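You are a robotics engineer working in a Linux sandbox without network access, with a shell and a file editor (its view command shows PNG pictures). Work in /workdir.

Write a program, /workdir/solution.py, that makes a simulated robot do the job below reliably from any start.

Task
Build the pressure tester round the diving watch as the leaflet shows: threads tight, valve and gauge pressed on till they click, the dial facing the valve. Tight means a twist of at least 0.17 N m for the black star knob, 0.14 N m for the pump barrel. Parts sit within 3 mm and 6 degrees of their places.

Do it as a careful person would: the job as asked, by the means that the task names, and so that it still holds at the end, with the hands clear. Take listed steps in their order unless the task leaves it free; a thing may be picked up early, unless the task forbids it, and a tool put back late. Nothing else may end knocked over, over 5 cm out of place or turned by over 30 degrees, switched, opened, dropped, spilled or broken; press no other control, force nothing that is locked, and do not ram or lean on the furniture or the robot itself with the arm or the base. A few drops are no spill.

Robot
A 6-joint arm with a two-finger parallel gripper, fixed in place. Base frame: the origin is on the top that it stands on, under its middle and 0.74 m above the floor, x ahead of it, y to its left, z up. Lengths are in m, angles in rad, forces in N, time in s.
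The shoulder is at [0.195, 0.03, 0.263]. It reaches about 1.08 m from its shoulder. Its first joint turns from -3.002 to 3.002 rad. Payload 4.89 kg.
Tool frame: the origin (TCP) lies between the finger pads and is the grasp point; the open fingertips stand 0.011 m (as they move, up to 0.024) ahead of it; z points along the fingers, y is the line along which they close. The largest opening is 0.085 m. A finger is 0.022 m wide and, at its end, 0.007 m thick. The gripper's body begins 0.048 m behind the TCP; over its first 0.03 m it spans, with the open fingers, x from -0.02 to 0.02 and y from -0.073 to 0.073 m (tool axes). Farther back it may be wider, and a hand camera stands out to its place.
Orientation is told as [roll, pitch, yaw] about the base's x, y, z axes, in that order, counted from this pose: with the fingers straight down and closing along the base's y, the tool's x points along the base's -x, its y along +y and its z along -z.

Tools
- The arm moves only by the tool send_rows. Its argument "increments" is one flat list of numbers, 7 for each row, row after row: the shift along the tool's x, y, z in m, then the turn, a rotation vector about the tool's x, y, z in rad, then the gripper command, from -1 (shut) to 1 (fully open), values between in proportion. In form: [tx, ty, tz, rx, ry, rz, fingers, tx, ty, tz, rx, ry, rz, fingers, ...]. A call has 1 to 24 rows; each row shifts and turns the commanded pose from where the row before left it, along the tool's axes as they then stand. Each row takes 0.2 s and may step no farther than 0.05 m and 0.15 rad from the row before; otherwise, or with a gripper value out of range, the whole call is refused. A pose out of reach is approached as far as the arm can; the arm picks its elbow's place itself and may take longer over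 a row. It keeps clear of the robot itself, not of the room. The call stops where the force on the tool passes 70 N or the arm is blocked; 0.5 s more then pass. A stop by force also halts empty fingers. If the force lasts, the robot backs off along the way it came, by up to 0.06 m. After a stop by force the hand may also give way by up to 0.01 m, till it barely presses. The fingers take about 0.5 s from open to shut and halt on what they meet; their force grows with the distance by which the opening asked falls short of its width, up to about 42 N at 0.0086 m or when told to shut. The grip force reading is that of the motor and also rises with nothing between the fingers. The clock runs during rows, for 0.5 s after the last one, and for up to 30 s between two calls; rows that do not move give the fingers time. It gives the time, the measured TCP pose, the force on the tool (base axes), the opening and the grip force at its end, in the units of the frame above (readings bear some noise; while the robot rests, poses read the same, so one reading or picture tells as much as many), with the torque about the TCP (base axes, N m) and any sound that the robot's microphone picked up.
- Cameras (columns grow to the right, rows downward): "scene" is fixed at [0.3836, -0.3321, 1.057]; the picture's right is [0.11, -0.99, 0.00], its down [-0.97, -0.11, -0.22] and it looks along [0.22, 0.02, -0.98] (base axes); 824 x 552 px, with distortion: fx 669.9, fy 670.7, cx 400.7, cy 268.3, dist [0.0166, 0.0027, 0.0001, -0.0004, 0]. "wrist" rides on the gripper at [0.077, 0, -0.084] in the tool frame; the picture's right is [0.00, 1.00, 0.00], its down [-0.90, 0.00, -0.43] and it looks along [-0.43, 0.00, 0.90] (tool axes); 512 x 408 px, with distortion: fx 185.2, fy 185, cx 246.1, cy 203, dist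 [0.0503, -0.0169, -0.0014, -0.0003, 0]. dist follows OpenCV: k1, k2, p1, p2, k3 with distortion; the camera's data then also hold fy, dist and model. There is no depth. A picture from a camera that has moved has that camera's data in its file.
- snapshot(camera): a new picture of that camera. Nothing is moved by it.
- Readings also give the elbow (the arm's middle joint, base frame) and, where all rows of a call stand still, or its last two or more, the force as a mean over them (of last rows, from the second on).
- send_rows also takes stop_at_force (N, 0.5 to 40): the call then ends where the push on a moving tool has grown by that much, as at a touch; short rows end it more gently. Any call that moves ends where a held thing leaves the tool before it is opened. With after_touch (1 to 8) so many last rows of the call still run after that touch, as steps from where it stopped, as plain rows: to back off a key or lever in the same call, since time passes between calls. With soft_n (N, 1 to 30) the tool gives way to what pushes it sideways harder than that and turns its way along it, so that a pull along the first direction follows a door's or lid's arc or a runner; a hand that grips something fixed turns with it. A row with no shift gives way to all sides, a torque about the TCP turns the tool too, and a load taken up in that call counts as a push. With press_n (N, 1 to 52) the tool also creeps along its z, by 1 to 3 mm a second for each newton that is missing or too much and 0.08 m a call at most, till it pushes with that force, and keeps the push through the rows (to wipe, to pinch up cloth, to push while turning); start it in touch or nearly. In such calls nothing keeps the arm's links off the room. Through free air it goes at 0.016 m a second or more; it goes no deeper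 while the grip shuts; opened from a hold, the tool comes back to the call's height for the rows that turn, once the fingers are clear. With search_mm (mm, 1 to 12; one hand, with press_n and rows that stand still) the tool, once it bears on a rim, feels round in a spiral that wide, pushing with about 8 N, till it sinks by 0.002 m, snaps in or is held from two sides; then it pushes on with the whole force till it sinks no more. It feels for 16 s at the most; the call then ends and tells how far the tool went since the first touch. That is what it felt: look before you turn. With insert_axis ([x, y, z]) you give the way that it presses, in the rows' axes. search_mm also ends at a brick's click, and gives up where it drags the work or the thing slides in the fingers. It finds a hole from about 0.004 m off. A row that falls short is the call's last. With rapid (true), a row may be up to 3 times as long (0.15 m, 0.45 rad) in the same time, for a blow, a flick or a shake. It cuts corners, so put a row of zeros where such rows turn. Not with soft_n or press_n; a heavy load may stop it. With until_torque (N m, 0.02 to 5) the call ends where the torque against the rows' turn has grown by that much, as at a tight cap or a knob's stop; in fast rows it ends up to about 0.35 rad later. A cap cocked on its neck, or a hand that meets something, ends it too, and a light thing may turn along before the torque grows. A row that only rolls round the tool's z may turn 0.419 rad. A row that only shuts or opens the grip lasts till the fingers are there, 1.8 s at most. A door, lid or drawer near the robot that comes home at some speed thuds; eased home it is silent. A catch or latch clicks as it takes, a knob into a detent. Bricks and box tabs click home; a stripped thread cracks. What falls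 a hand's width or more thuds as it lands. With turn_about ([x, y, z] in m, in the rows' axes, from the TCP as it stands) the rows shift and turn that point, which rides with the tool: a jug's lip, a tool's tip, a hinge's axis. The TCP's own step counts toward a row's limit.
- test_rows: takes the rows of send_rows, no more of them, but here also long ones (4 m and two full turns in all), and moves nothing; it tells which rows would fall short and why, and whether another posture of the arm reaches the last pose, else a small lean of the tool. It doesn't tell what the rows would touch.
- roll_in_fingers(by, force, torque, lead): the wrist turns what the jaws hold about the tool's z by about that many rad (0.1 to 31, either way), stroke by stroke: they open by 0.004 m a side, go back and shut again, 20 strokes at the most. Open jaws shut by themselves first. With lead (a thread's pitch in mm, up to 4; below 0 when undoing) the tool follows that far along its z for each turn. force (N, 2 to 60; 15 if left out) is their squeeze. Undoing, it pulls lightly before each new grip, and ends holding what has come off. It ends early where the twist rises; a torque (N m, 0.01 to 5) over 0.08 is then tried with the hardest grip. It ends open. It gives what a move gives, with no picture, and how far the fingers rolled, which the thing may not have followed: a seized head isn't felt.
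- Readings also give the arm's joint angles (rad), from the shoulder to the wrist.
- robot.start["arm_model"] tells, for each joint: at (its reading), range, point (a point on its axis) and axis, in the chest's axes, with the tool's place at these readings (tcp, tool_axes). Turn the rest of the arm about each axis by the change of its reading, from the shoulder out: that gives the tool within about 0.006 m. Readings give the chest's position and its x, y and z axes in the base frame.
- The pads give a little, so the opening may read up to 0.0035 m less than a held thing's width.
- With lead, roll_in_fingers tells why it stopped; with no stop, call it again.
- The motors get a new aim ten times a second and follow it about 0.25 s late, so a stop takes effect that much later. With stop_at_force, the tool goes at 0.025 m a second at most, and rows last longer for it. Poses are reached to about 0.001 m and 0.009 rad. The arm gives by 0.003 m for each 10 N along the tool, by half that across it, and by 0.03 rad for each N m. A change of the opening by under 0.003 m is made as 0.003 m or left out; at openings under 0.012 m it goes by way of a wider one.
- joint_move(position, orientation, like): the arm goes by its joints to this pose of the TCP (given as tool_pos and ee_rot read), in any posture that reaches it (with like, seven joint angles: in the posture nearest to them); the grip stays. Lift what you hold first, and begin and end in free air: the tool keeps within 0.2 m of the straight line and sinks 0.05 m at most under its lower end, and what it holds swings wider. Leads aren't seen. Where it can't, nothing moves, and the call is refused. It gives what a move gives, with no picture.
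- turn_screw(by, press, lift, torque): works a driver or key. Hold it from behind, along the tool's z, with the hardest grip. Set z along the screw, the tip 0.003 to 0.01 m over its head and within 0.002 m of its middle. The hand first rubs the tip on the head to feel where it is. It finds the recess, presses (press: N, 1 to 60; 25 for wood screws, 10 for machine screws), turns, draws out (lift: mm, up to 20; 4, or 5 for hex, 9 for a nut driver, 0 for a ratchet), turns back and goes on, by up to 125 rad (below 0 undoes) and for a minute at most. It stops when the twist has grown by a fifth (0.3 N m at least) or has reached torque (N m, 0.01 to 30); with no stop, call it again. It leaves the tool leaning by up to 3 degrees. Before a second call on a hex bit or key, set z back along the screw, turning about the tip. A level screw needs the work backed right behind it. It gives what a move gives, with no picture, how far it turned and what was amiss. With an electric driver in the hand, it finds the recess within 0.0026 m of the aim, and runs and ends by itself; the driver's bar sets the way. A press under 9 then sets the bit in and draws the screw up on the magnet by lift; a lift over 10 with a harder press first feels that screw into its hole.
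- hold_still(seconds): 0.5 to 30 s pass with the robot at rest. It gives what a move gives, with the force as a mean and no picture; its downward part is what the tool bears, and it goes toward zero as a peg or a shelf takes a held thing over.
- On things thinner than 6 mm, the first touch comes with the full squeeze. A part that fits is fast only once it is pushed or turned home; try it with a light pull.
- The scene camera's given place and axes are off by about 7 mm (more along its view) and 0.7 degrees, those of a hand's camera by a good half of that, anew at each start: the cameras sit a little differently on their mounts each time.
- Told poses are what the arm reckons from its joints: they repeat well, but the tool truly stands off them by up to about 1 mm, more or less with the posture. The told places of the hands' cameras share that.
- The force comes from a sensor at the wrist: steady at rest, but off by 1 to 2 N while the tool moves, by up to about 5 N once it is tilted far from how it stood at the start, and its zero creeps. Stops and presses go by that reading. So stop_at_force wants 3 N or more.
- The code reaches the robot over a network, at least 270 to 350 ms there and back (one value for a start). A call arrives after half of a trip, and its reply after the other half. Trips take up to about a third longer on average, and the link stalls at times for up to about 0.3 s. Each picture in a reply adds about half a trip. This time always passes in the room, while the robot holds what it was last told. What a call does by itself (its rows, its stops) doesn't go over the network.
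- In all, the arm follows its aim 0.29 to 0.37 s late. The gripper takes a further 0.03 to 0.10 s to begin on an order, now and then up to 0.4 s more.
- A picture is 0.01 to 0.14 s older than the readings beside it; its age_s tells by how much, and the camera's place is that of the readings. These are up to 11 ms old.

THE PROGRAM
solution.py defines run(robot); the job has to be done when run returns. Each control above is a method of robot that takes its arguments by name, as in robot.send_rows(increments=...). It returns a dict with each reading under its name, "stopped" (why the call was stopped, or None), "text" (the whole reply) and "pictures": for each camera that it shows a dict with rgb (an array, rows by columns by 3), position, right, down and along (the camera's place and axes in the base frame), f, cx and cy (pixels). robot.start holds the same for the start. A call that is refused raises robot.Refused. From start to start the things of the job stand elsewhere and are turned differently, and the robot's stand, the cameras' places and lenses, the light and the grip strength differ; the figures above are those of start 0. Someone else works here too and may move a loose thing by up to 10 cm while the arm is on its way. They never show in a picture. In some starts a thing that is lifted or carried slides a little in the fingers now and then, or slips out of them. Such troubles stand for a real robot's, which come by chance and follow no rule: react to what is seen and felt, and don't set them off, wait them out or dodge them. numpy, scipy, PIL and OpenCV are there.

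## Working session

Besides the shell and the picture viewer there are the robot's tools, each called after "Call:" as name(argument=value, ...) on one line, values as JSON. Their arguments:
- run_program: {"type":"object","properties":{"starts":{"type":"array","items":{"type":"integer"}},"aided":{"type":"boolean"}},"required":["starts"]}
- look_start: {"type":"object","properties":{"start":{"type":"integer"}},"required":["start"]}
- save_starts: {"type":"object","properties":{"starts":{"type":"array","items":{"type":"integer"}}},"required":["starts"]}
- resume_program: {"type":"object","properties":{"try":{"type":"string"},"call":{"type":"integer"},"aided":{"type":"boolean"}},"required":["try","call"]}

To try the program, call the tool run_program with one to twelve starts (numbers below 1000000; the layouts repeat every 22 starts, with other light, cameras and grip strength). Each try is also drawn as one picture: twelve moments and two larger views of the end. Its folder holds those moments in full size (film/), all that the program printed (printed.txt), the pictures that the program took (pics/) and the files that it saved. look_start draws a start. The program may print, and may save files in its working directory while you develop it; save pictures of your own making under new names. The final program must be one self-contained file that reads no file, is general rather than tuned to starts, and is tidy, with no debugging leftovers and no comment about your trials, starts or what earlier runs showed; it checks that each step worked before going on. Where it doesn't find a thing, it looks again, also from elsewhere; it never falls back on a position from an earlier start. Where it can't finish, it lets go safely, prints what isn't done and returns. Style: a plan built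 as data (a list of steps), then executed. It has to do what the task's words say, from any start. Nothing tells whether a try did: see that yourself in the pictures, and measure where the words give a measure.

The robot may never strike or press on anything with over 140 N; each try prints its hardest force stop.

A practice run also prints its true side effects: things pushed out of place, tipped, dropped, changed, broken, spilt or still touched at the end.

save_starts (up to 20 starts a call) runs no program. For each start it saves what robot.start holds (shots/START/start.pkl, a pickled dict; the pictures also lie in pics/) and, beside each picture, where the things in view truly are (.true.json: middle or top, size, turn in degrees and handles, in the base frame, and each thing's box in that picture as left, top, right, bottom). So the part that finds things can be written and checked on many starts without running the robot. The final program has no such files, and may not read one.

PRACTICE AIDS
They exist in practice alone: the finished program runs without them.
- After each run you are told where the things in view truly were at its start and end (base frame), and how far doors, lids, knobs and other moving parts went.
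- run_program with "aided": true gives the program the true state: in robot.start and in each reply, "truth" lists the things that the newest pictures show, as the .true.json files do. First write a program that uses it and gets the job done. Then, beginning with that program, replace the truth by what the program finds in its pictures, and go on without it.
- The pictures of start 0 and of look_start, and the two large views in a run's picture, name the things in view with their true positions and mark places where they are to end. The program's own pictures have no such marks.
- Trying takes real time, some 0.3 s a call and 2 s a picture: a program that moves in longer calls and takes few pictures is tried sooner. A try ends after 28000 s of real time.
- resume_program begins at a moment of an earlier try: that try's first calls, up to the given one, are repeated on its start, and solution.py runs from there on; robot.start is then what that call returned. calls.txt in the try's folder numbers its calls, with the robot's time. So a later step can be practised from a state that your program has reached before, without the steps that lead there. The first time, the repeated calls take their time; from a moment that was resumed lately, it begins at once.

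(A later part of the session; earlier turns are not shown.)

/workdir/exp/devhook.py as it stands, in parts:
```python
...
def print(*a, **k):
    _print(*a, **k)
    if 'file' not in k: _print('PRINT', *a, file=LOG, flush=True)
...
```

```bash
cd /workdir && awk '/===== 10 /,/===== 16 /' runs/019_start6/log.txt | grep -E "^(=====|height|stroke|tightened|PRINT|host seen)" | cut -c1-120 | head -70; awk '/===== 11 /,/===== 12 /' runs/019_start0/log.txt | grep -vE '^[0-9]+ snap|^> ' | sed 's/F \[[^]]*\]//' | cut -c1-150 | head -60
```

```text
===== 10 tighten knob 3 call 495 t 1062.8
host seen 0.64 [0.  0.  0.2] [-0.2 -0.3 -0. ] [ 171.  -556.8] -169.2
stroke 5.0 False
stroke 5.0 False
stroke 5.0 False
stroke 2.3 True
tightened
host seen 0.49 [0.  0.  0.7] [-0.3 -0.3 -0. ] [ 170.4 -555.7] -169.5
height -3.5 0.54 err [ 1.9  0.2 -0.4] tilt 0.4 true 0
PRINT tighten knob 3: the black star knob is tight short of its seat
host seen 0.57 [0.  0.  1.2] [-0.1 -0.4 -0. ] [ 170.6 -556.1] -169.5
stroke 0.0 True
stroke 0.0 True
tightened
host seen 0.47 [0. 0. 1.] [ 0.3  0.4 -0. ] [ 169.5 -557.2] -169.4
height -2.8 0.61 err [-0.9 -0.5 -0.1] tilt 0.5 true 0
===== 11 tighten knob 2 call 553 t 1187.7
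host seen 0.4 [ 0.   0.  -0.3] [-0.1 -0.5 -0. ] [ 169.7 -555.6] -169.6
stroke 0.6 True
stroke 0.5 True
stroke 0.5 True
stroke 0.1 True
stroke 0.2 True
stroke 5.0 False
stroke 0.1 True
stroke 0.1 True
stroke 0.1 True
stroke 0.0 True
stroke 0.0 True
stroke 0.0 True
stroke 0.0 True
stroke 0.1 True
PRINT tighten knob 2: the black star knob does not get tight
host seen 0.4 [0.  0.  0.3] [ 0.1 -0.1  0. ] [ 170.1 -554.6] -169.5
stroke 0.0 True
stroke 0.1 True
stroke 0.0 True
stroke 0.0 True
tightened
host seen 0.43 [ 0.   0.  -0.2] [ 0.1 -0.1  0. ] [ 169.6 -555.2] -169.2
height -3.0 0.57 err [ 0.6 -1.  -2.2] tilt 0.1 true 0
PRINT tighten knob 2: the black star knob is tight short of its seat
host seen 0.48 [0.  0.  0.1] [-0.1  0.   0. ] [ 170.5 -554.8] -169.0
stroke 0.0 True
tightened
host seen 0.44 [ 0.   0.  -0.7] [ 0.3  0.4 -0. ] [ 170.6 -555.7] -169.1
height -2.2 0.53 err [ 0.3 -1.1 -1.6] tilt 0.5 true 0
===== 12 tighten knob 1 call 708 t 1450.2
host seen 0.46 [ 0.   0.  -0.2] [-0.1  0.1  0. ] [ 172.1 -555.6] -169.1
stroke 5.0 False
stroke 5.0 False
stroke 5.0 False
stroke 3.5 True
tightened
host seen 0.44 [ 0.   0.  -0.1] [ 0.1  0.3 -0. ] [ 172.2 -555.7] -169.2
height -2.5 0.52 err [ 1.1 -0.9 -1.4] tilt 0.3 true 0
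===== 13 tighten knob 3 call 746 t 1550.2
host seen 0.55 [0.  0.  0.3] [-0.2 -0.1 -0. ] [ 171.  -555.5] -169.0
stroke 0.0 True
tightened
host seen 0.43 [0. 0. 1.] [-0.   0.1  0. ] [ 170.  -556.2] -169.5
height -3.9 0.58 err [ 0.4 -0.9 -1.9] tilt 0.1 true 0
PRINT tighten knob 3: the black star knob is tight short of its seat
host seen 0.49 [ 0.   0.  -0.3] [ 0.4  0.2 -0. ] [ 171.3 -556.3] -169.6
stroke 0.0 True
tightened
host seen 0.45 [0. 0. 1.] [ 0.2  0.2 -0. ] [ 170.  -556.5] -169.7
height -3.3 0.55 err [ 0.2 -0.7 -1.4] tilt 0.3 true 0
PRINT tighten knob 3: the black star knob is tight short of its seat
host seen 0.5 [ 0.   0.  -0.4] [ 0.4 -0.1  0. ] [ 170.2 -556.4] -169.8
===== 11 tighten knob 2 call 523 t 1170.3
524 send 1  t1172 [ 566.6 -347.9  189.5]  T [0.01, -0.03, -0.03] o 31.6 0.0  
525 send 12  t1175 [ 512.  -403.4  193.7]  T [-0.05, 0.02, -0.03] o 31.6 0.0  
526 send 3  t1176 [ 513.1 -403.4  172.9]  T [-0.02, 0.0, -0.02] o 31.6 0.0  
527 send 2  t1178 [ 512.  -403.8  172.9]  T [-0.02, -0.04, -0.01] o 31.6 0.0  
528 send 2  t1179 [ 512.7 -403.2  173.6]  T [0.02, -0.04, -0.01] o 31.6 0.1  
529 send 2  t1181 [ 512.6 -403.1  173.5]  T [-0.06, -0.05, -0.01] o 31.6 0.1  
host seen 0.49 [0.  0.  1.2] [-0.3  0.2  0. ] [ 521.3 -359.1] 45.5
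531 send 3 {'stop_at_force': 5} t1183 [ 512.1 -404.2  152.7]  T [-0.04, -0.09, -0.01] o 31.6 0.0  
532 send 2  t1184 [ 511.9 -403.4  153.8]  T [0.04, -0.06, -0.02] o 31.6 0.2  
533 send 6  t1187 [ 511.9 -403.4  153.7]  T [-0.04, -0.09, -0.02] o 31.6 0.0  
534 send 24 {'until_torque': 0.175} t1192 [ 512.1 -403.8  153.6]  T [-0.03, -0.03, -0.19] o 24.5 41.0 stopped in row 14: the torque grew by the amo 
stroke 1.4 True
535 send 1  t1193 [ 512.1 -403.8  153.6]  T [0.08, 0.01, 0.14] o 24.5 40.4  
536 send 3  t1195 [ 512.2 -403.9  153.5]  T [-0.01, -0.04, 0.03] o 24.1 39.3  
537 send 2  t1196 [ 512.1 -402.9  153.5]  T [0.02, -0.02, -0.02] o 32.0 0.0  
538 send 4  t1198 [ 512.4 -402.8  152.4]  T [-0.04, -0.08, -0.02] o 32.0 0.0  
539 send 24 {'until_torque': 0.175} t1202 [ 512.7 -403.2  152.4]  T [-0.04, -0.09, -0.23] o 24.1 33.3 stopped in row 10: the torque grew by the amo 
stroke 0.7 True
540 send 1  t1203 [ 512.7 -403.2  152.4]  T [-0.04, -0.1, 0.16] o 24.1 33.5  
541 send 3  t1205 [ 512.6 -403.3  152.5]  T [-0.06, -0.01, 0.04] o 24.1 33.7  
542 send 2  t1206 [ 512.6 -403.3  152.4]  T [-0.02, -0.07, -0.02] o 31.3 0.0  
543 send 3  t1208 [ 512.6 -403.3  153.4]  T [-0.02, -0.07, -0.03] o 31.3 0.0  
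544 send 24 {'until_torque': 0.175} t1211 [ 512.2 -403.3  153. ]  T [0.0, -0.05, -0.18] o 24.5 34.1 stopped in row 9: the torque grew by the amou 
stroke 0.6 True
545 send 1  t1213 [ 512.3 -403.3  153. ]  T [-0.04, 0.01, 0.07] o 24.5 33.8  
546 send 3  t1214 [ 512.3 -403.4  153. ]  T [-0.04, -0.04, 0.05] o 24.5 33.6  
547 send 2  t1216 [ 512.3 -403.4  152.9]  T [0.0, -0.02, -0.02] o 31.3 0.0  
548 send 2  t1217 [ 512.2 -403.5  152.8]  T [-0.03, -0.02, -0.03] o 31.3 0.1  
549 send 24 {'until_torque': 0.175} t1219 [ 512.  -403.4  153. ]  T [0.0, -0.11, -0.14] o 24.8 35.1 stopped in row 5: the torque grew by the amou 
stroke 0.1 True
550 send 1  t1220 [ 512.  -403.4  153. ]  T [-0.04, -0.05, 0.06] o 24.8 35.5  
551 send 3  t1222 [ 512.1 -403.4  152.9]  T [0.12, 0.07, 0.05] o 24.8 34.6  
552 send 2  t1224 [ 512.  -403.5  152.8]  T [-0.01, -0.05, -0.02] o 31.6 0.0  
553 send 1  t1225 [ 512.  -403.4  152.7]  T [0.01, -0.02, -0.02] o 31.6 0.1  
554 send 24 {'until_torque': 0.175} t1227 [ 511.8 -403.4  152.7]  T [0.02, -0.16, -0.17] o 24.1 40.0 stopped in row 5: the torque grew by the amou 
stroke 0.1 True
555 send 1  t1228 [ 511.8 -403.4  152.7]  T [0.0, -0.01, 0.16] o 24.1 40.5  
556 send 3  t1230 [ 511.8 -403.4  152.7]  T [-0.02, -0.11, 0.12] o 24.1 40.1  
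557 send 3  t1231 [ 511.8 -403.4  152.6]  T [-0.11, -0.01, 0.05] o 24.1 40.5  
558 send 2  t1233 [ 511.8 -403.4  152.6]  T [-0.02, -0.07, -0.02] o 32.0 0.0  
559 send 2  t1234 [ 511.8 -403.4  152.5]  T [-0.01, -0.04, -0.02] o 32.0 0.0  
560 send 24 {'until_torque': 0.175} t1236 [ 511.6 -403.5  152.6]  T [0.02, -0.06, -0.15] o 24.1 34.0 stopped in row 5: the torque grew by the amou 
stroke 0.1 True
561 send 1  t1237 [ 511.6 -403.5  152.6]  T [-0.02, -0.04, 0.05] o 24.1 33.4  
562 send 3  t1239 [ 511.6 -403.6  152.5]  T [-0.02, -0.03, 0.04] o 24.1 33.7  
563 send 2  t1241 [ 511.6 -403.5  152.6]  T [-0.01, -0.06, -0.02] o 31.3 0.0  
564 send 1  t1242 [ 512.5 -403.4  152.3]  T [-0.01, 0.01, -0.01] o 31.3 0.1  
565 send 24 {'until_torque': 0.175} t1244 [ 512.  -403.1  152.4]  T [-0.04, 0.04, -0.15] o 24.8 35.1 stopped in row 5: the torque grew by the amou 
stroke 0.1 True
566 send 1  t1245 [ 512.  -403.2  152.4]  T [-0.01, -0.14, 0.12] o 24.8 34.7  
567 send 3  t1247 [ 512.1 -403.2  152.3]  T [-0.01, 0.03, 0.15] o 24.1 33.3  
568 send 3  t1248 [ 512.4 -403.2  152.3]  T [0.0, -0.03, 0.25] o 24.1 33.9  
569 send 1  t1249 [ 512.4 -403.2  152.3]  T [0.0, -0.08, 0.12] o 24.1 33.5  
570 send 3  t1251 [ 512.4 -403.4  152.2]  T [0.02, -0.06, 0.05] o 24.1 33.7  
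571 send 2  t1253 [ 511.4 -403.4  153.5]  T [0.03, -0.02, -0.03] o 31.3 0.1  
572 send 2  t1254 [ 511.4 -403.5  153.4]  T [-0.01, -0.06, -0.02] o 31.3 0.0  
573 send 24 {'until_torque': 0.175} t1261 [ 511.6 -403.5  153.2]  T [-0.05, -0.02, -0.09] o 24.8 35.1 stopped in row 18: the torque grew by the amo 
stroke 1.8 True
574 send 1  t1262 [ 511.6 -403.5  153.2]  T [-0.07, -0.02, 0.05] o 24.8 35.4  
```

```bash
cd /workdir && grep -h heard runs/019_*/log.txt | sed 's/.*heard/heard/' | sort | uniq -c; cat > exp/t41.py <<'E'
import re,sys
for s in sys.argv[1:]:
    L=open(f'runs/{s}/log.txt').read().split('\n'); on=False; out=''
    for l in L:
        if l.startswith('====='):
            if on: print(out)
            on='tighten' in l; out=s[4:]+' '+l[6:28]+': '
        elif on:
            m=re.match(r'\d+ send (\d+) (\{[^}]*\})? ?t\d+ \[([^]]*)\] F \[([^]]*)\] T \[([^]]*)\] o ([\d.]+) ([\d.]+)',l)
            if m and float(m[7])>10:
                F=[float(x) for x in m[4].split()]
                out+=f"{float(m[5].split(',')[2])*100:.0f}"+(f"(F{(F[0]**2+F[1]**2)**.5:.0f})" if (F[0]**2+F[1]**2)>9 else '')+' '
            if l.startswith('stroke'): out+=f"[{l.split()[1]}] "
            if l.startswith('height'): out+=f"H{l.split()[1]} "
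            if l.startswith('PRINT'): out+='!!! '
E
python3 exp/t41.py 019_start0 019_start1 019_start4 019_start8 019_start9| cut -c1-420
```

```text
     14 heard': 'snap'}
      2 heard': 'thud'}
start0 10 tighten knob 3 call: 1(F9) 0(F7) [5.0] 1(F9) 0(F5) [5.0] 2(F9) -2(F9) [5.0] 1(F6) 0(F4) [5.0] 2(F10) 7(F6) [5.0] -14 [0.4] 9 15 16 16 15 16(F4) 17(F4) 21(F4) H-2.3 
start0 11 tighten knob 2 call: -19 [1.4] 14 3 -23 [0.7] 16 4 -18 [0.6] 7 5 -14 [0.1] 6 5 -17 [0.1] 16 12 5 -15 [0.1] 5 4 -15 [0.1] 12 15 25 12 5 -9 [1.8] 5 7 -12 [0.6] 9 10 9 6 -14 [0.3] 9 9 6 -13 [0.1] 5 8 -14 [0.1] 9 13 -13 [0.0] 7 6 -8 [0.0] 6 10 !!! -13 [0.0] 9 7 -17 [0.1] 7 7 -17 [0.0] 9 9 13 9(F4) 9(F5) 15(F3) 16(F3) 10(F4) 12(F4) 12(F3) 15(F6) 10(F7) 13(F6) 16(F6) 16(F7) 15(F6) 14(F6) 14(F6) 16(F6) 17(F6) 18(F
start0 12 tighten knob 1 call: 1(F5) 1(F6) [5.0] 1(F6) 1 1(F6) 0(F6) [5.0] 0(F8) -14 [4.9] -14 [0.2] 5 9 -19 [0.0] 7 11 -17 [0.1] 11 7 -18 [0.0] 9 9 14 17 12 5 -33 [0.0] 24 16 32 H-1.7 
start0 13 tighten knob 3 call: -46 [0.1] 4 31 -30 [0.1] 21 41 H-2.5 
start0 14 tighten knob 2 call: -12 [0.6] 5 5 -20 [0.0] 8 7 -22 [0.0] 13 14 18 23 21 22 23 23 23 25 H-2.7 
start0 19 tighten the pump ba: 10(F4) 1 [3.0] 60 H0.0 
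start1 10 tighten knob 3 call: -2(F3) 0(F4) [5.0] 1(F6) -1(F5) [5.0] 3(F9) -14 [3.8] 7 7 -15 [0.0] 11 11 34(F3) H-2.5 
start1 11 tighten knob 2 call: 1(F4) 11 [5.0] -14 [2.3] 7 10 -9 [0.1] 6 6 -8 [0.1] 14 10 12 10 14 11 10 11(F4) 13(F4) 17(F3) 15(F3) 15 18(F3) 3 -18 [0.0] 17 17 23 18 28 22 H-2.0 
start1 12 tighten knob 1 call: 2(F5) 2(F4) [5.0] -1(F6) -8 [4.6] 10 13 -16 [0.1] 14 10 -18 [0.0] 15 16 22 21 16 27 25 H-1.7 
start1 13 tighten knob 3 call: -35 [0.0] 41 53 H-1.9 
start1 14 tighten knob 2 call: -8 [0.6] 12 20 18 18 29(F5) 28(F4) H-1.8 
start1 19 tighten the pump ba: 3(F5) -22 [4.7] 23 24 H-0.5 
start4 10 tighten knob 3 call: 2(F5) 1(F5) [5.0] 1(F4) -1 [5.0] -5 [0.7] 10 15 15 23 H-1.7 
start4 11 tighten knob 2 call: 5(F3) -9 [5.0] -9 [0.0] 11 11 14 15 19(F4) 26(F4) 20(F5) 16(F5) 11(F3) 25(F4) 23(F6) H-0.9 
start4 12 tighten knob 1 call: 0(F3) 0 [5.0] 7 -15 [3.1] 19 19 26 27 H-1.5 
start4 13 tighten knob 3 call: -26 [0.0] 48 H-2.2 
start4 14 tighten knob 2 call: -13 [0.1] 14 17 31 H-2.0 
start4 19 tighten the pump ba: 4(F3) -19 [3.2] 23 25 H-0.3 
start8 10 tighten knob 3 call: -6 [0.4] 17 24 23 H-1.0 
start8 11 tighten knob 2 call: -4 [1.4] 13 13 27 25 17 28 22(F3) 33 H-0.9 
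start8 12 tighten knob 1 call: -11 [1.5] 18 17 25 29 H-1.3 
start8 13 tighten knob 3 call: -42 [0.1] 25 33 H-0.3 
start8 14 tighten knob 2 call: -18 [0.0] 22 28 32 H-0.2 
start8 19 tighten the pump ba: -6 [0.0] 46 H-0.0 
start9 10 tighten knob 3 call: 5(F5) 5(F4) [5.0] 5(F4) -9 [3.1] 11 18 24 24 H-1.0 
start9 11 tighten knob 2 call: 8(F5) 14(F6) [5.0] -9 [0.1] 14 14 13 19(F5) 21(F5) 22(F5) 27(F5) 21(F4) 11(F5) -22 [0.0] 26 27 H-1.3 
start9 12 tighten knob 1 call: 4 4 [5.0] -14 [2.3] 18 16 27 28 H-1.6 
start9 13 tighten knob 3 call: -33 [0.0] 28 23 18 41 H-2.1 
start9 14 tighten knob 2 call: -12 [0.1] 17 26 22 42 H-2.1 
```

```bash
cd /workdir && for s in 9 13 8; do echo == $s; awk '/===== [0-9]+ press the valve/,/===== [0-9]+ press the gauge/' runs/019_start$s/log.txt | grep -E '^(insp|lowered|inserted|in hand|PRINT|TAKE|located|pushed|host)|heard|press_n' | cut -c1-190 | head -32; done
```

```text
== 9
located valve 0.73 [797.  330.5  10.7] err [ 0.   0.5 -0.3] tilt 61.5 true 63
TAKE lean 60 hold 0 at [19.1  0.  30.3] cost 0.96 open 29.6 29.6 tilts [6, 60] to [750.3 218.9 127.5] tilt 0
in hand [ 0.8  0.  -0. ] [ 0.1 -0.2  0.1] [0.42 0.48] err [-0.8  1.4  0.9] tilt 61.9 true 64
in hand [ 0.8  0.  -0. ] [ 0.1 -0.2  0.1] [0.4 0.4] err [-1.   0.5  0.9] tilt 0.2 true 2
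host seen 0.6 [ 0.1 -0.2  0.3] [ 0.1  0.1 -0. ] [749.3 244.5] 1.1
in hand [ 0.8  0.1 -0. ] [ 0.1 -0.2  0.1] [0.47 0.5 ] err [-1.2  0.1  0. ] tilt 0.5 true 2
host seen 0.61 [0.4 0.1 0.1] [-0.1  0.2 -0. ] [749.1 244.2] 1.1
678 send 3 {'press_n': 10, 'search_mm': 3} t1418 [738.1 205.2 153.7] F [-1.7  2.2  1.4] T [-0.35, 0.06, -0.39] o 13.4 43.6 stopped in row 3: it sank and bears again, or {'the tool went since
lowered 5 -1.1
inserted -1.1 [-0.5  0.2  3.7]
pushed 12 [737.4 205.6 153.1] [-0.7  0.2  6.2] 0
682 send 2  t1424 [737.7 204.8 152.5] F [-2.  -0.2 10.3] T [-0.27, -0.01, -0.37] o 13.4 43.5  {'heard': 'snap'}
pushed 20 [737.1 205.2 151.8] [-0.3 -2.2  8.9] 1
inspected 0.73 [ 0.7 -0.5] 6.0 err [ 0.1  1.2 -0.8] tilt 5.8 true 6
PRINT press the valve on: the red bleed valve does not sit right
inspected 0.69 [ 0.7 -0.4] 5.8 err [ 0.1  1.2 -0.7] tilt 5.7 true 6
PRINT press the valve on: the red bleed valve does not sit right
inspected 0.67 [0.9 0.2] 5.7 err [ 0.2  1.4 -0.1] tilt 5.6 true 6
PRINT press the valve on: the red bleed valve does not sit right
inspected 0.67 [ 0.9 -0.2] 5.9 err [ 0.2  1.2 -0.5] tilt 5.8 true 6
PRINT press the valve on: the red bleed valve does not sit right
inspected 0.73 [ 0.6 -0.6] 6.2 err [ 0.1  1.3 -0.9] tilt 6.1 true 6
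PRINT press the valve on: the red bleed valve does not sit right
== 13
located valve 0.76 [ 296.8 -802.6   16.4] err [-0.2 -0.6  1.4] tilt 87.3 true 87
TAKE lean 38 hold 0 at [17.   0.  31.5] cost 1.06 open 29.6 29.6 tilts [50, 37] to [ 212.9 -550.8  117.1] tilt 0
in hand [-0.4  0.3 -0.1] [0.2 0.6 0.1] [0.58 0.64] err [-0.  -0.5  0.8] tilt 86.5 true 87
in hand [-0.4  0.3 -0.1] [0.2 0.6 0.1] [0.67 0.69] err [-0.9 -2.4 -0.2] tilt 0.3 true 1
host seen 0.7 [ 0.8 -0.3  0.1] [ 0.1  0.4 -0. ] [ 238.8 -550.2] -90.5
in hand [-0.4  0.3 -0.1] [0.2 0.6 0.1] [0.68 0.68] err [-1.4 -1.5 -0.5] tilt 0.6 true 1
host seen 0.69 [ 0.9 -0.1 -0.3] [ 0.   0.5 -0. ] [ 238.5 -550.5] -90.4
157 send 3 {'press_n': 10, 'search_mm': 3} t358 [ 202.4 -564.7  147.2] F [-6.2  4.3  8.4] T [-0.28, 0.24, 0.01] o 13.9 32.3  {'the tool went since the first touch': [0.0017, -0.0017, -0.0039
lowered 5 2.9
inserted 2.9 [-3.5  1.2  2.6]
pushed 12 [ 201.9 -565.2  148.2] [-3.8 -0.8  9.3] 0
pushed 20 [ 201.7 -565.2  147.1] [-3.4 -0.2 12.9] 0
pushed 28 [ 201.4 -565.2  145.5] [-3.2  0.9 17.2] 0
163 send 3  t367 [ 203.3 -562.6  138.5] F [-1.9  3.9 13.3] T [-0.25, 0.04, -0.07] o 13.6 31.1  {'heard': 'snap'}
pushed 36 [ 202.8 -563.4  138.8] [-3.2  0.3 13.3] 1
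inspected 0.75 [1.5 0.1] 6.9 err [-0.7 -1.4 -0.5] tilt 7.0 true 7
PRINT press the valve on: the red bleed valve does not sit right
inspected 0.74 [1.7 0. ] 7.0 err [-0.4 -1.4 -0.6] tilt 7.1 true 7
PRINT press the valve on: the red bleed valve does not sit right
inspected 0.71 [ 1.7 -0. ] 7.4 err [-0.8 -1.2 -0.7] tilt 7.5 true 7
PRINT press the valve on: the red bleed valve does not sit right
inspected 0.72 [1.3 0.4] 7.5 err [-0.7 -1.2 -0.2] tilt 7.5 true 7
PRINT press the valve on: the red bleed valve does not sit right
inspected 0.72 [ 1.5 -0.1] 8.1 err [-1.  -1.1 -0.8] tilt 8.2 true 7
PRINT press the valve on: the red bleed valve does not sit right
== 8
located valve 0.75 [ 627.8 -405.9   16.2] err [0.8 0.1 1.2] tilt 85.9 true 87
TAKE lean -60 hold 0 at [-20.6   0.   27.7] cost 1.38 open 20.6 20.6 tilts [26, 60] to [ 550.  -252.4  128.1] tilt 0
in hand [-0.4 -0.1 -0.2] [-0.7 -0.4  1.3] [0.63 0.74] err [1.6 0.3 1.9] tilt 86.0 true 88
in hand [-0.3 -0.1 -0.2] [-0.7 -0.4  1.3] [0.54 0.57] err [0.2 1.5 0.2] tilt 0.4 true 2
host seen 0.39 [ 1.1  0.  -0.3] [-0.1  0.5  0. ] [ 560.  -275.4] -158.5
in hand [-0.3 -0.1 -0.2] [-0.7 -0.4  1.3] [0.52 0.55] err [-0.6  2.5  0.7] tilt 0.4 true 2
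host seen 0.43 [ 1.1  0.1 -0.3] [-0.1  0.6 -0. ] [ 559.7 -275.3] -158.4
756 send 3 {'press_n': 10, 'search_mm': 3} t1618 [ 541.8 -233.7  153.6] F [-2.2  2.8  1.9] T [0.0, -0.1, 0.3] o 13.9 31.2 stopped in row 3: it sank and bears again, or {'the tool went since 
lowered 5 1.7
inserted 1.7 [-0.3 -0.5  1.6]
pushed 12 [ 542.8 -234.4  152.9] [1.3 2.  6.2] 0
pushed 20 [ 542.8 -234.5  152.4] [1.4 1.9 9.8] 0
pushed 28 [ 543.6 -235.8  150.8] [ 1.8 -0.3 15.4] 0
pushed 36 [ 544.3 -237.4  148.1] [ 0.7 -2.4 18.1] 0
inspected 0.73 [4.  3.4] 21.5 err [ 1.1 -0.5 -0.2] tilt 21.4 true 22
784 send 6 {'press_n': 40} t1674 [ 555.4 -264.7  175.3] F [ 2.4 -5.8 38. ] T [-0.06, 0.0, 0.05] o 0.0 31.5  
inspected 0.76 [4.7 3.1] 25.7 err [ 0.2 -0.2  0.4] tilt 25.7 true 26
803 send 6 {'press_n': 52} t1712 [ 555.  -264.6  175.1] F [-5.1  1.1 52.3] T [0.15, 0.0, 0.03] o 0.0 31.6  
PRINT press the valve on: the red bleed valve does not click
located valve 0.75 [ 551.7 -257.2  140.2] err [ 0.7 -0.2  0.2] tilt 26.7 true 27
TAKE lean -22 hold 0 at [-7.7  0.  37.8] cost 0.50 open 29.6 29.6 tilts [4, 23] to [ 549.4 -252.9  128.1] tilt 0
in hand [-1.8 -0.2 -0.1] [-1.1  2.4  0.5] [0.55 0.64] err [ 1.5 -1.1  0.6] tilt 28.7 true 27
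in hand [-1.8 -0.2 -0.1] [-1.1  2.4  0.5] [0.59 0.58] err [ 0.7 -0.3  0.7] tilt 0.2 true 1
host seen 0.46 [ 0.3 -0.4 -0.2] [ 0.2  0.2 -0. ] [ 559.4 -276.7] -158.8
in hand [-1.8 -0.2 -0.1] [-1.1  2.4  0.5] [0.6  0.61] err [ 0.7 -0.6  0.2] tilt 0.4 true 2
host seen 0.44 [ 0.5 -0.1  0.2] [ 0.1  0.3 -0. ] [ 559.5 -276.5] -158.8
838 send 3 {'press_n': 10, 'search_mm': 3} t1778 [ 545.4 -245.5  165.8] F [0.  0.5 2.9] T [0.06, -0.13, 0.11] o 13.9 33.9 stopped in row 3: it sank and bears again, or {'the tool went since 
lowered 5 4.1
inserted 4.1 [ 0.9 -0.1  1.8]
pushed 12 [ 546.  -245.6  165.9] [-0.3  0.8  6.6] 0
pushed 20 [ 546.4 -245.6  164.8] [-0.1  2.3 12.9] 0
pushed 28 [ 546.6 -246.5  163.3] [ 0.8  0.8 18. ] 0
```

```bash
cd /workdir && for s in 0 1 4 5 8; do echo == $s; awk '/===== [0-9]+ press the gauge/,/===== [0-9]+ screw the pump/' runs/019_start$s/log.txt | grep -E '^(insp|lowered|inserted|PRINT|TAKE|pushed)|heard|press_n' | cut -c1-170 | sed 's/T \[[^]]*\]//' | head -14; done
```

```text
== 0
TAKE lean 90 hold 0 at [ 0.  17.  43.9] cost 0.88 open 65.8 65.8 tilts [1, 0] to [ 507.2 -172.4    9.5] tilt 90
TAKE lean -45 hold 0 at [ 0.  16.3 51.7] cost 0.84 open 65.8 65.8 tilts [46, 45] to [ 521.6 -359.5  140.5] tilt 0
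inserted 1.5 [-0.4 -0.6  2. ]
pushed 12 [ 510.1 -348.7  191.4] [0.1 1.2 4.9] 1
pushed 20 [ 510.9 -348.9  191.2] [-3.   3.6 12.8] 1
pushed 28 [ 511.2 -349.4  190.7] [-1.4  2.8 18.5] 1
947 send 2  t1935 [ 511.3 -348.1  188.9] F [-0.6  5.  20.5]  o 50.0 41.4  {'heard': 'snap'}
pushed 36 [ 510.1 -348.7  189.2] [-3.5  3.2 22.9] 2
inspected 0.61 [1.2 0.4] 2.8 err [ 1.1 -1.4  0.1] tilt 2.5 true 0
== 1
TAKE lean -60 hold 0 at [ 0.  19.5 48.2] cost 2.58 open 65.8 65.8 tilts [32, 59] to [ 238.5 -546.9  140. ] tilt 1
778 send 3 {'press_n': 10, 'search_mm': 3} t1629 [ 255.1 -546.4  185.4] F [1.7 1.4 5.3]  o 49.6 45.0  {'the tool went since the first touch': [-0.0025
lowered 5 0.0
inserted 0.0 [-0.4  0.5  3.9]
pushed 12 [ 255.5 -545.8  185.6] [0.1 0.3 7.4] 1
pushed 20 [ 255.5 -545.8  185.2] [ 0.1  0.7 12.6] 1
783 send 2  t1636 [ 255.3 -545.3  183.8] F [ 3.4  6.9 13.6]  o 50.0 46.0  {'heard': 'snap'}
pushed 28 [ 255.9 -544.9  183.9] [ 2.3  5.7 16.2] 2
inspected 0.57 [0.8 0.6] 6.2 err [ 0.4 -0.3 -0.1] tilt 4.5 true 0
PRINT press the gauge on, its dial facing the valve: the pressure gauge does not sit right
inspected 0.64 [0.3 0. ] 4.9 err [ 0.4  0.3 -0.6] tilt 0.7 true 0
== 4
TAKE lean -52 hold 0 at [ 0.  17.2 49.5] cost 0.86 open 65.8 65.8 tilts [39, 52] to [213.1 558.7 140.8] tilt 0
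inserted 1.6 [0.9 0.5 1.8]
pushed 12 [200.4 570.4 188.1] [-1.   0.3  6.3] 1
pushed 20 [200.4 570.3 187.9] [-2.3  2.5 13.7] 1
pushed 28 [200.5 569.9 187.5] [-1.8  0.4 19.3] 1
822 send 2  t1730 [200.8 570.9 186.3] F [-5.6 -1.5 26.6]  o 49.7 46.8  {'heard': 'snap'}
pushed 36 [200.6 570.3 186.5] [-5.2 -0.7 27.8] 2
inspected 0.57 [1.  0.1] 3.7 err [ 0.6 -1.7  1.3] tilt 3.5 true 0
== 5
TAKE lean -82 hold 0 at [ 0.  16.9 46.1] cost 0.88 open 65.8 65.8 tilts [8, 7] to [  35.8 -502.4    9.5] tilt 90
TAKE lean -38 hold 0 at [ 0.  16.3 55.3] cost 0.85 open 65.8 65.8 tilts [53, 37] to [ 236.3 -448.8  139.7] tilt 1
inserted 1.4 [ 0.  -0.7  2.2]
pushed 12 [ 251.8 -449.5  194. ] [2.6 1.5 9.9] 1
pushed 20 [ 252.  -449.5  193.8] [ 0.7  0.9 15.7] 1
pushed 28 [ 251.5 -449.7  193.3] [ 3.1  2.2 24.4] 1
927 send 2  t1868 [ 252.6 -448.8  192.4] F [ 2.   3.  27.8]  o 50.0 37.0  {'heard': 'snap'}
pushed 36 [ 252.4 -449.3  192.6] [ 3.3  2.9 27.9] 2
inspected 0.5 [0.3 0.4] 0.4 err [-1.8 -0.8 -0.6] tilt 0.9 true 0
== 8
TAKE lean 15 hold 0 at [-0. -3. 55.] cost 0.20 open 65.8 65.8 tilts [16, 15] to [ 559.1 -276.8  141.1] tilt 0
923 send 3 {'press_n': 10, 'search_mm': 3} t1946 [ 555.8 -273.6  194.4] F [-0.8  1.3  5.7]  o 49.6 38.9 stopped in row 3: it sank and bears again, or
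lowered 5 0.9
inserted 0.9 [0.  0.8 2.1]
pushed 12 [ 556.5 -274.1  194.5] [-0.5  1.9  8.1] 1
pushed 20 [ 556.4 -273.8  193.7] [-1.7  2.3 13.8] 1
pushed 28 [ 556.5 -274.2  193.3] [-3.1  4.9 23.1] 1
929 send 2  t1955 [ 556.9 -273.   191. ] F [ 0.1  5.5 25.1]  o 49.6 39.0  {'heard': 'snap'}
pushed 36 [ 557.5 -273.3  191.3] [ 0.7  5.3 24.2] 2
inspected 0.62 [ 1.2 -0.3] 2.9 err [1.3 0.6 1.1] tilt 2.8 true 0
```

```bash
cd /workdir && ls && wc -l src/*.py
```

```text
build.py
exp
lg
lib.py
lq
mont.py
pics
runs
shots
solution.py
src
src_v1
start0
v
   113 src/00_head.py
   206 src/10_solid.py
   140 src/20_robot.py
   202 src/25_arm.py
    87 src/30_parts.py
   248 src/40_view.py
   145 src/45_search.py
   208 src/50_grips.py
   316 src/55_bench.py
   177 src/60_handling.py
   107 src/65_screwing.py
   260 src/70_job.py
  2209 total
```

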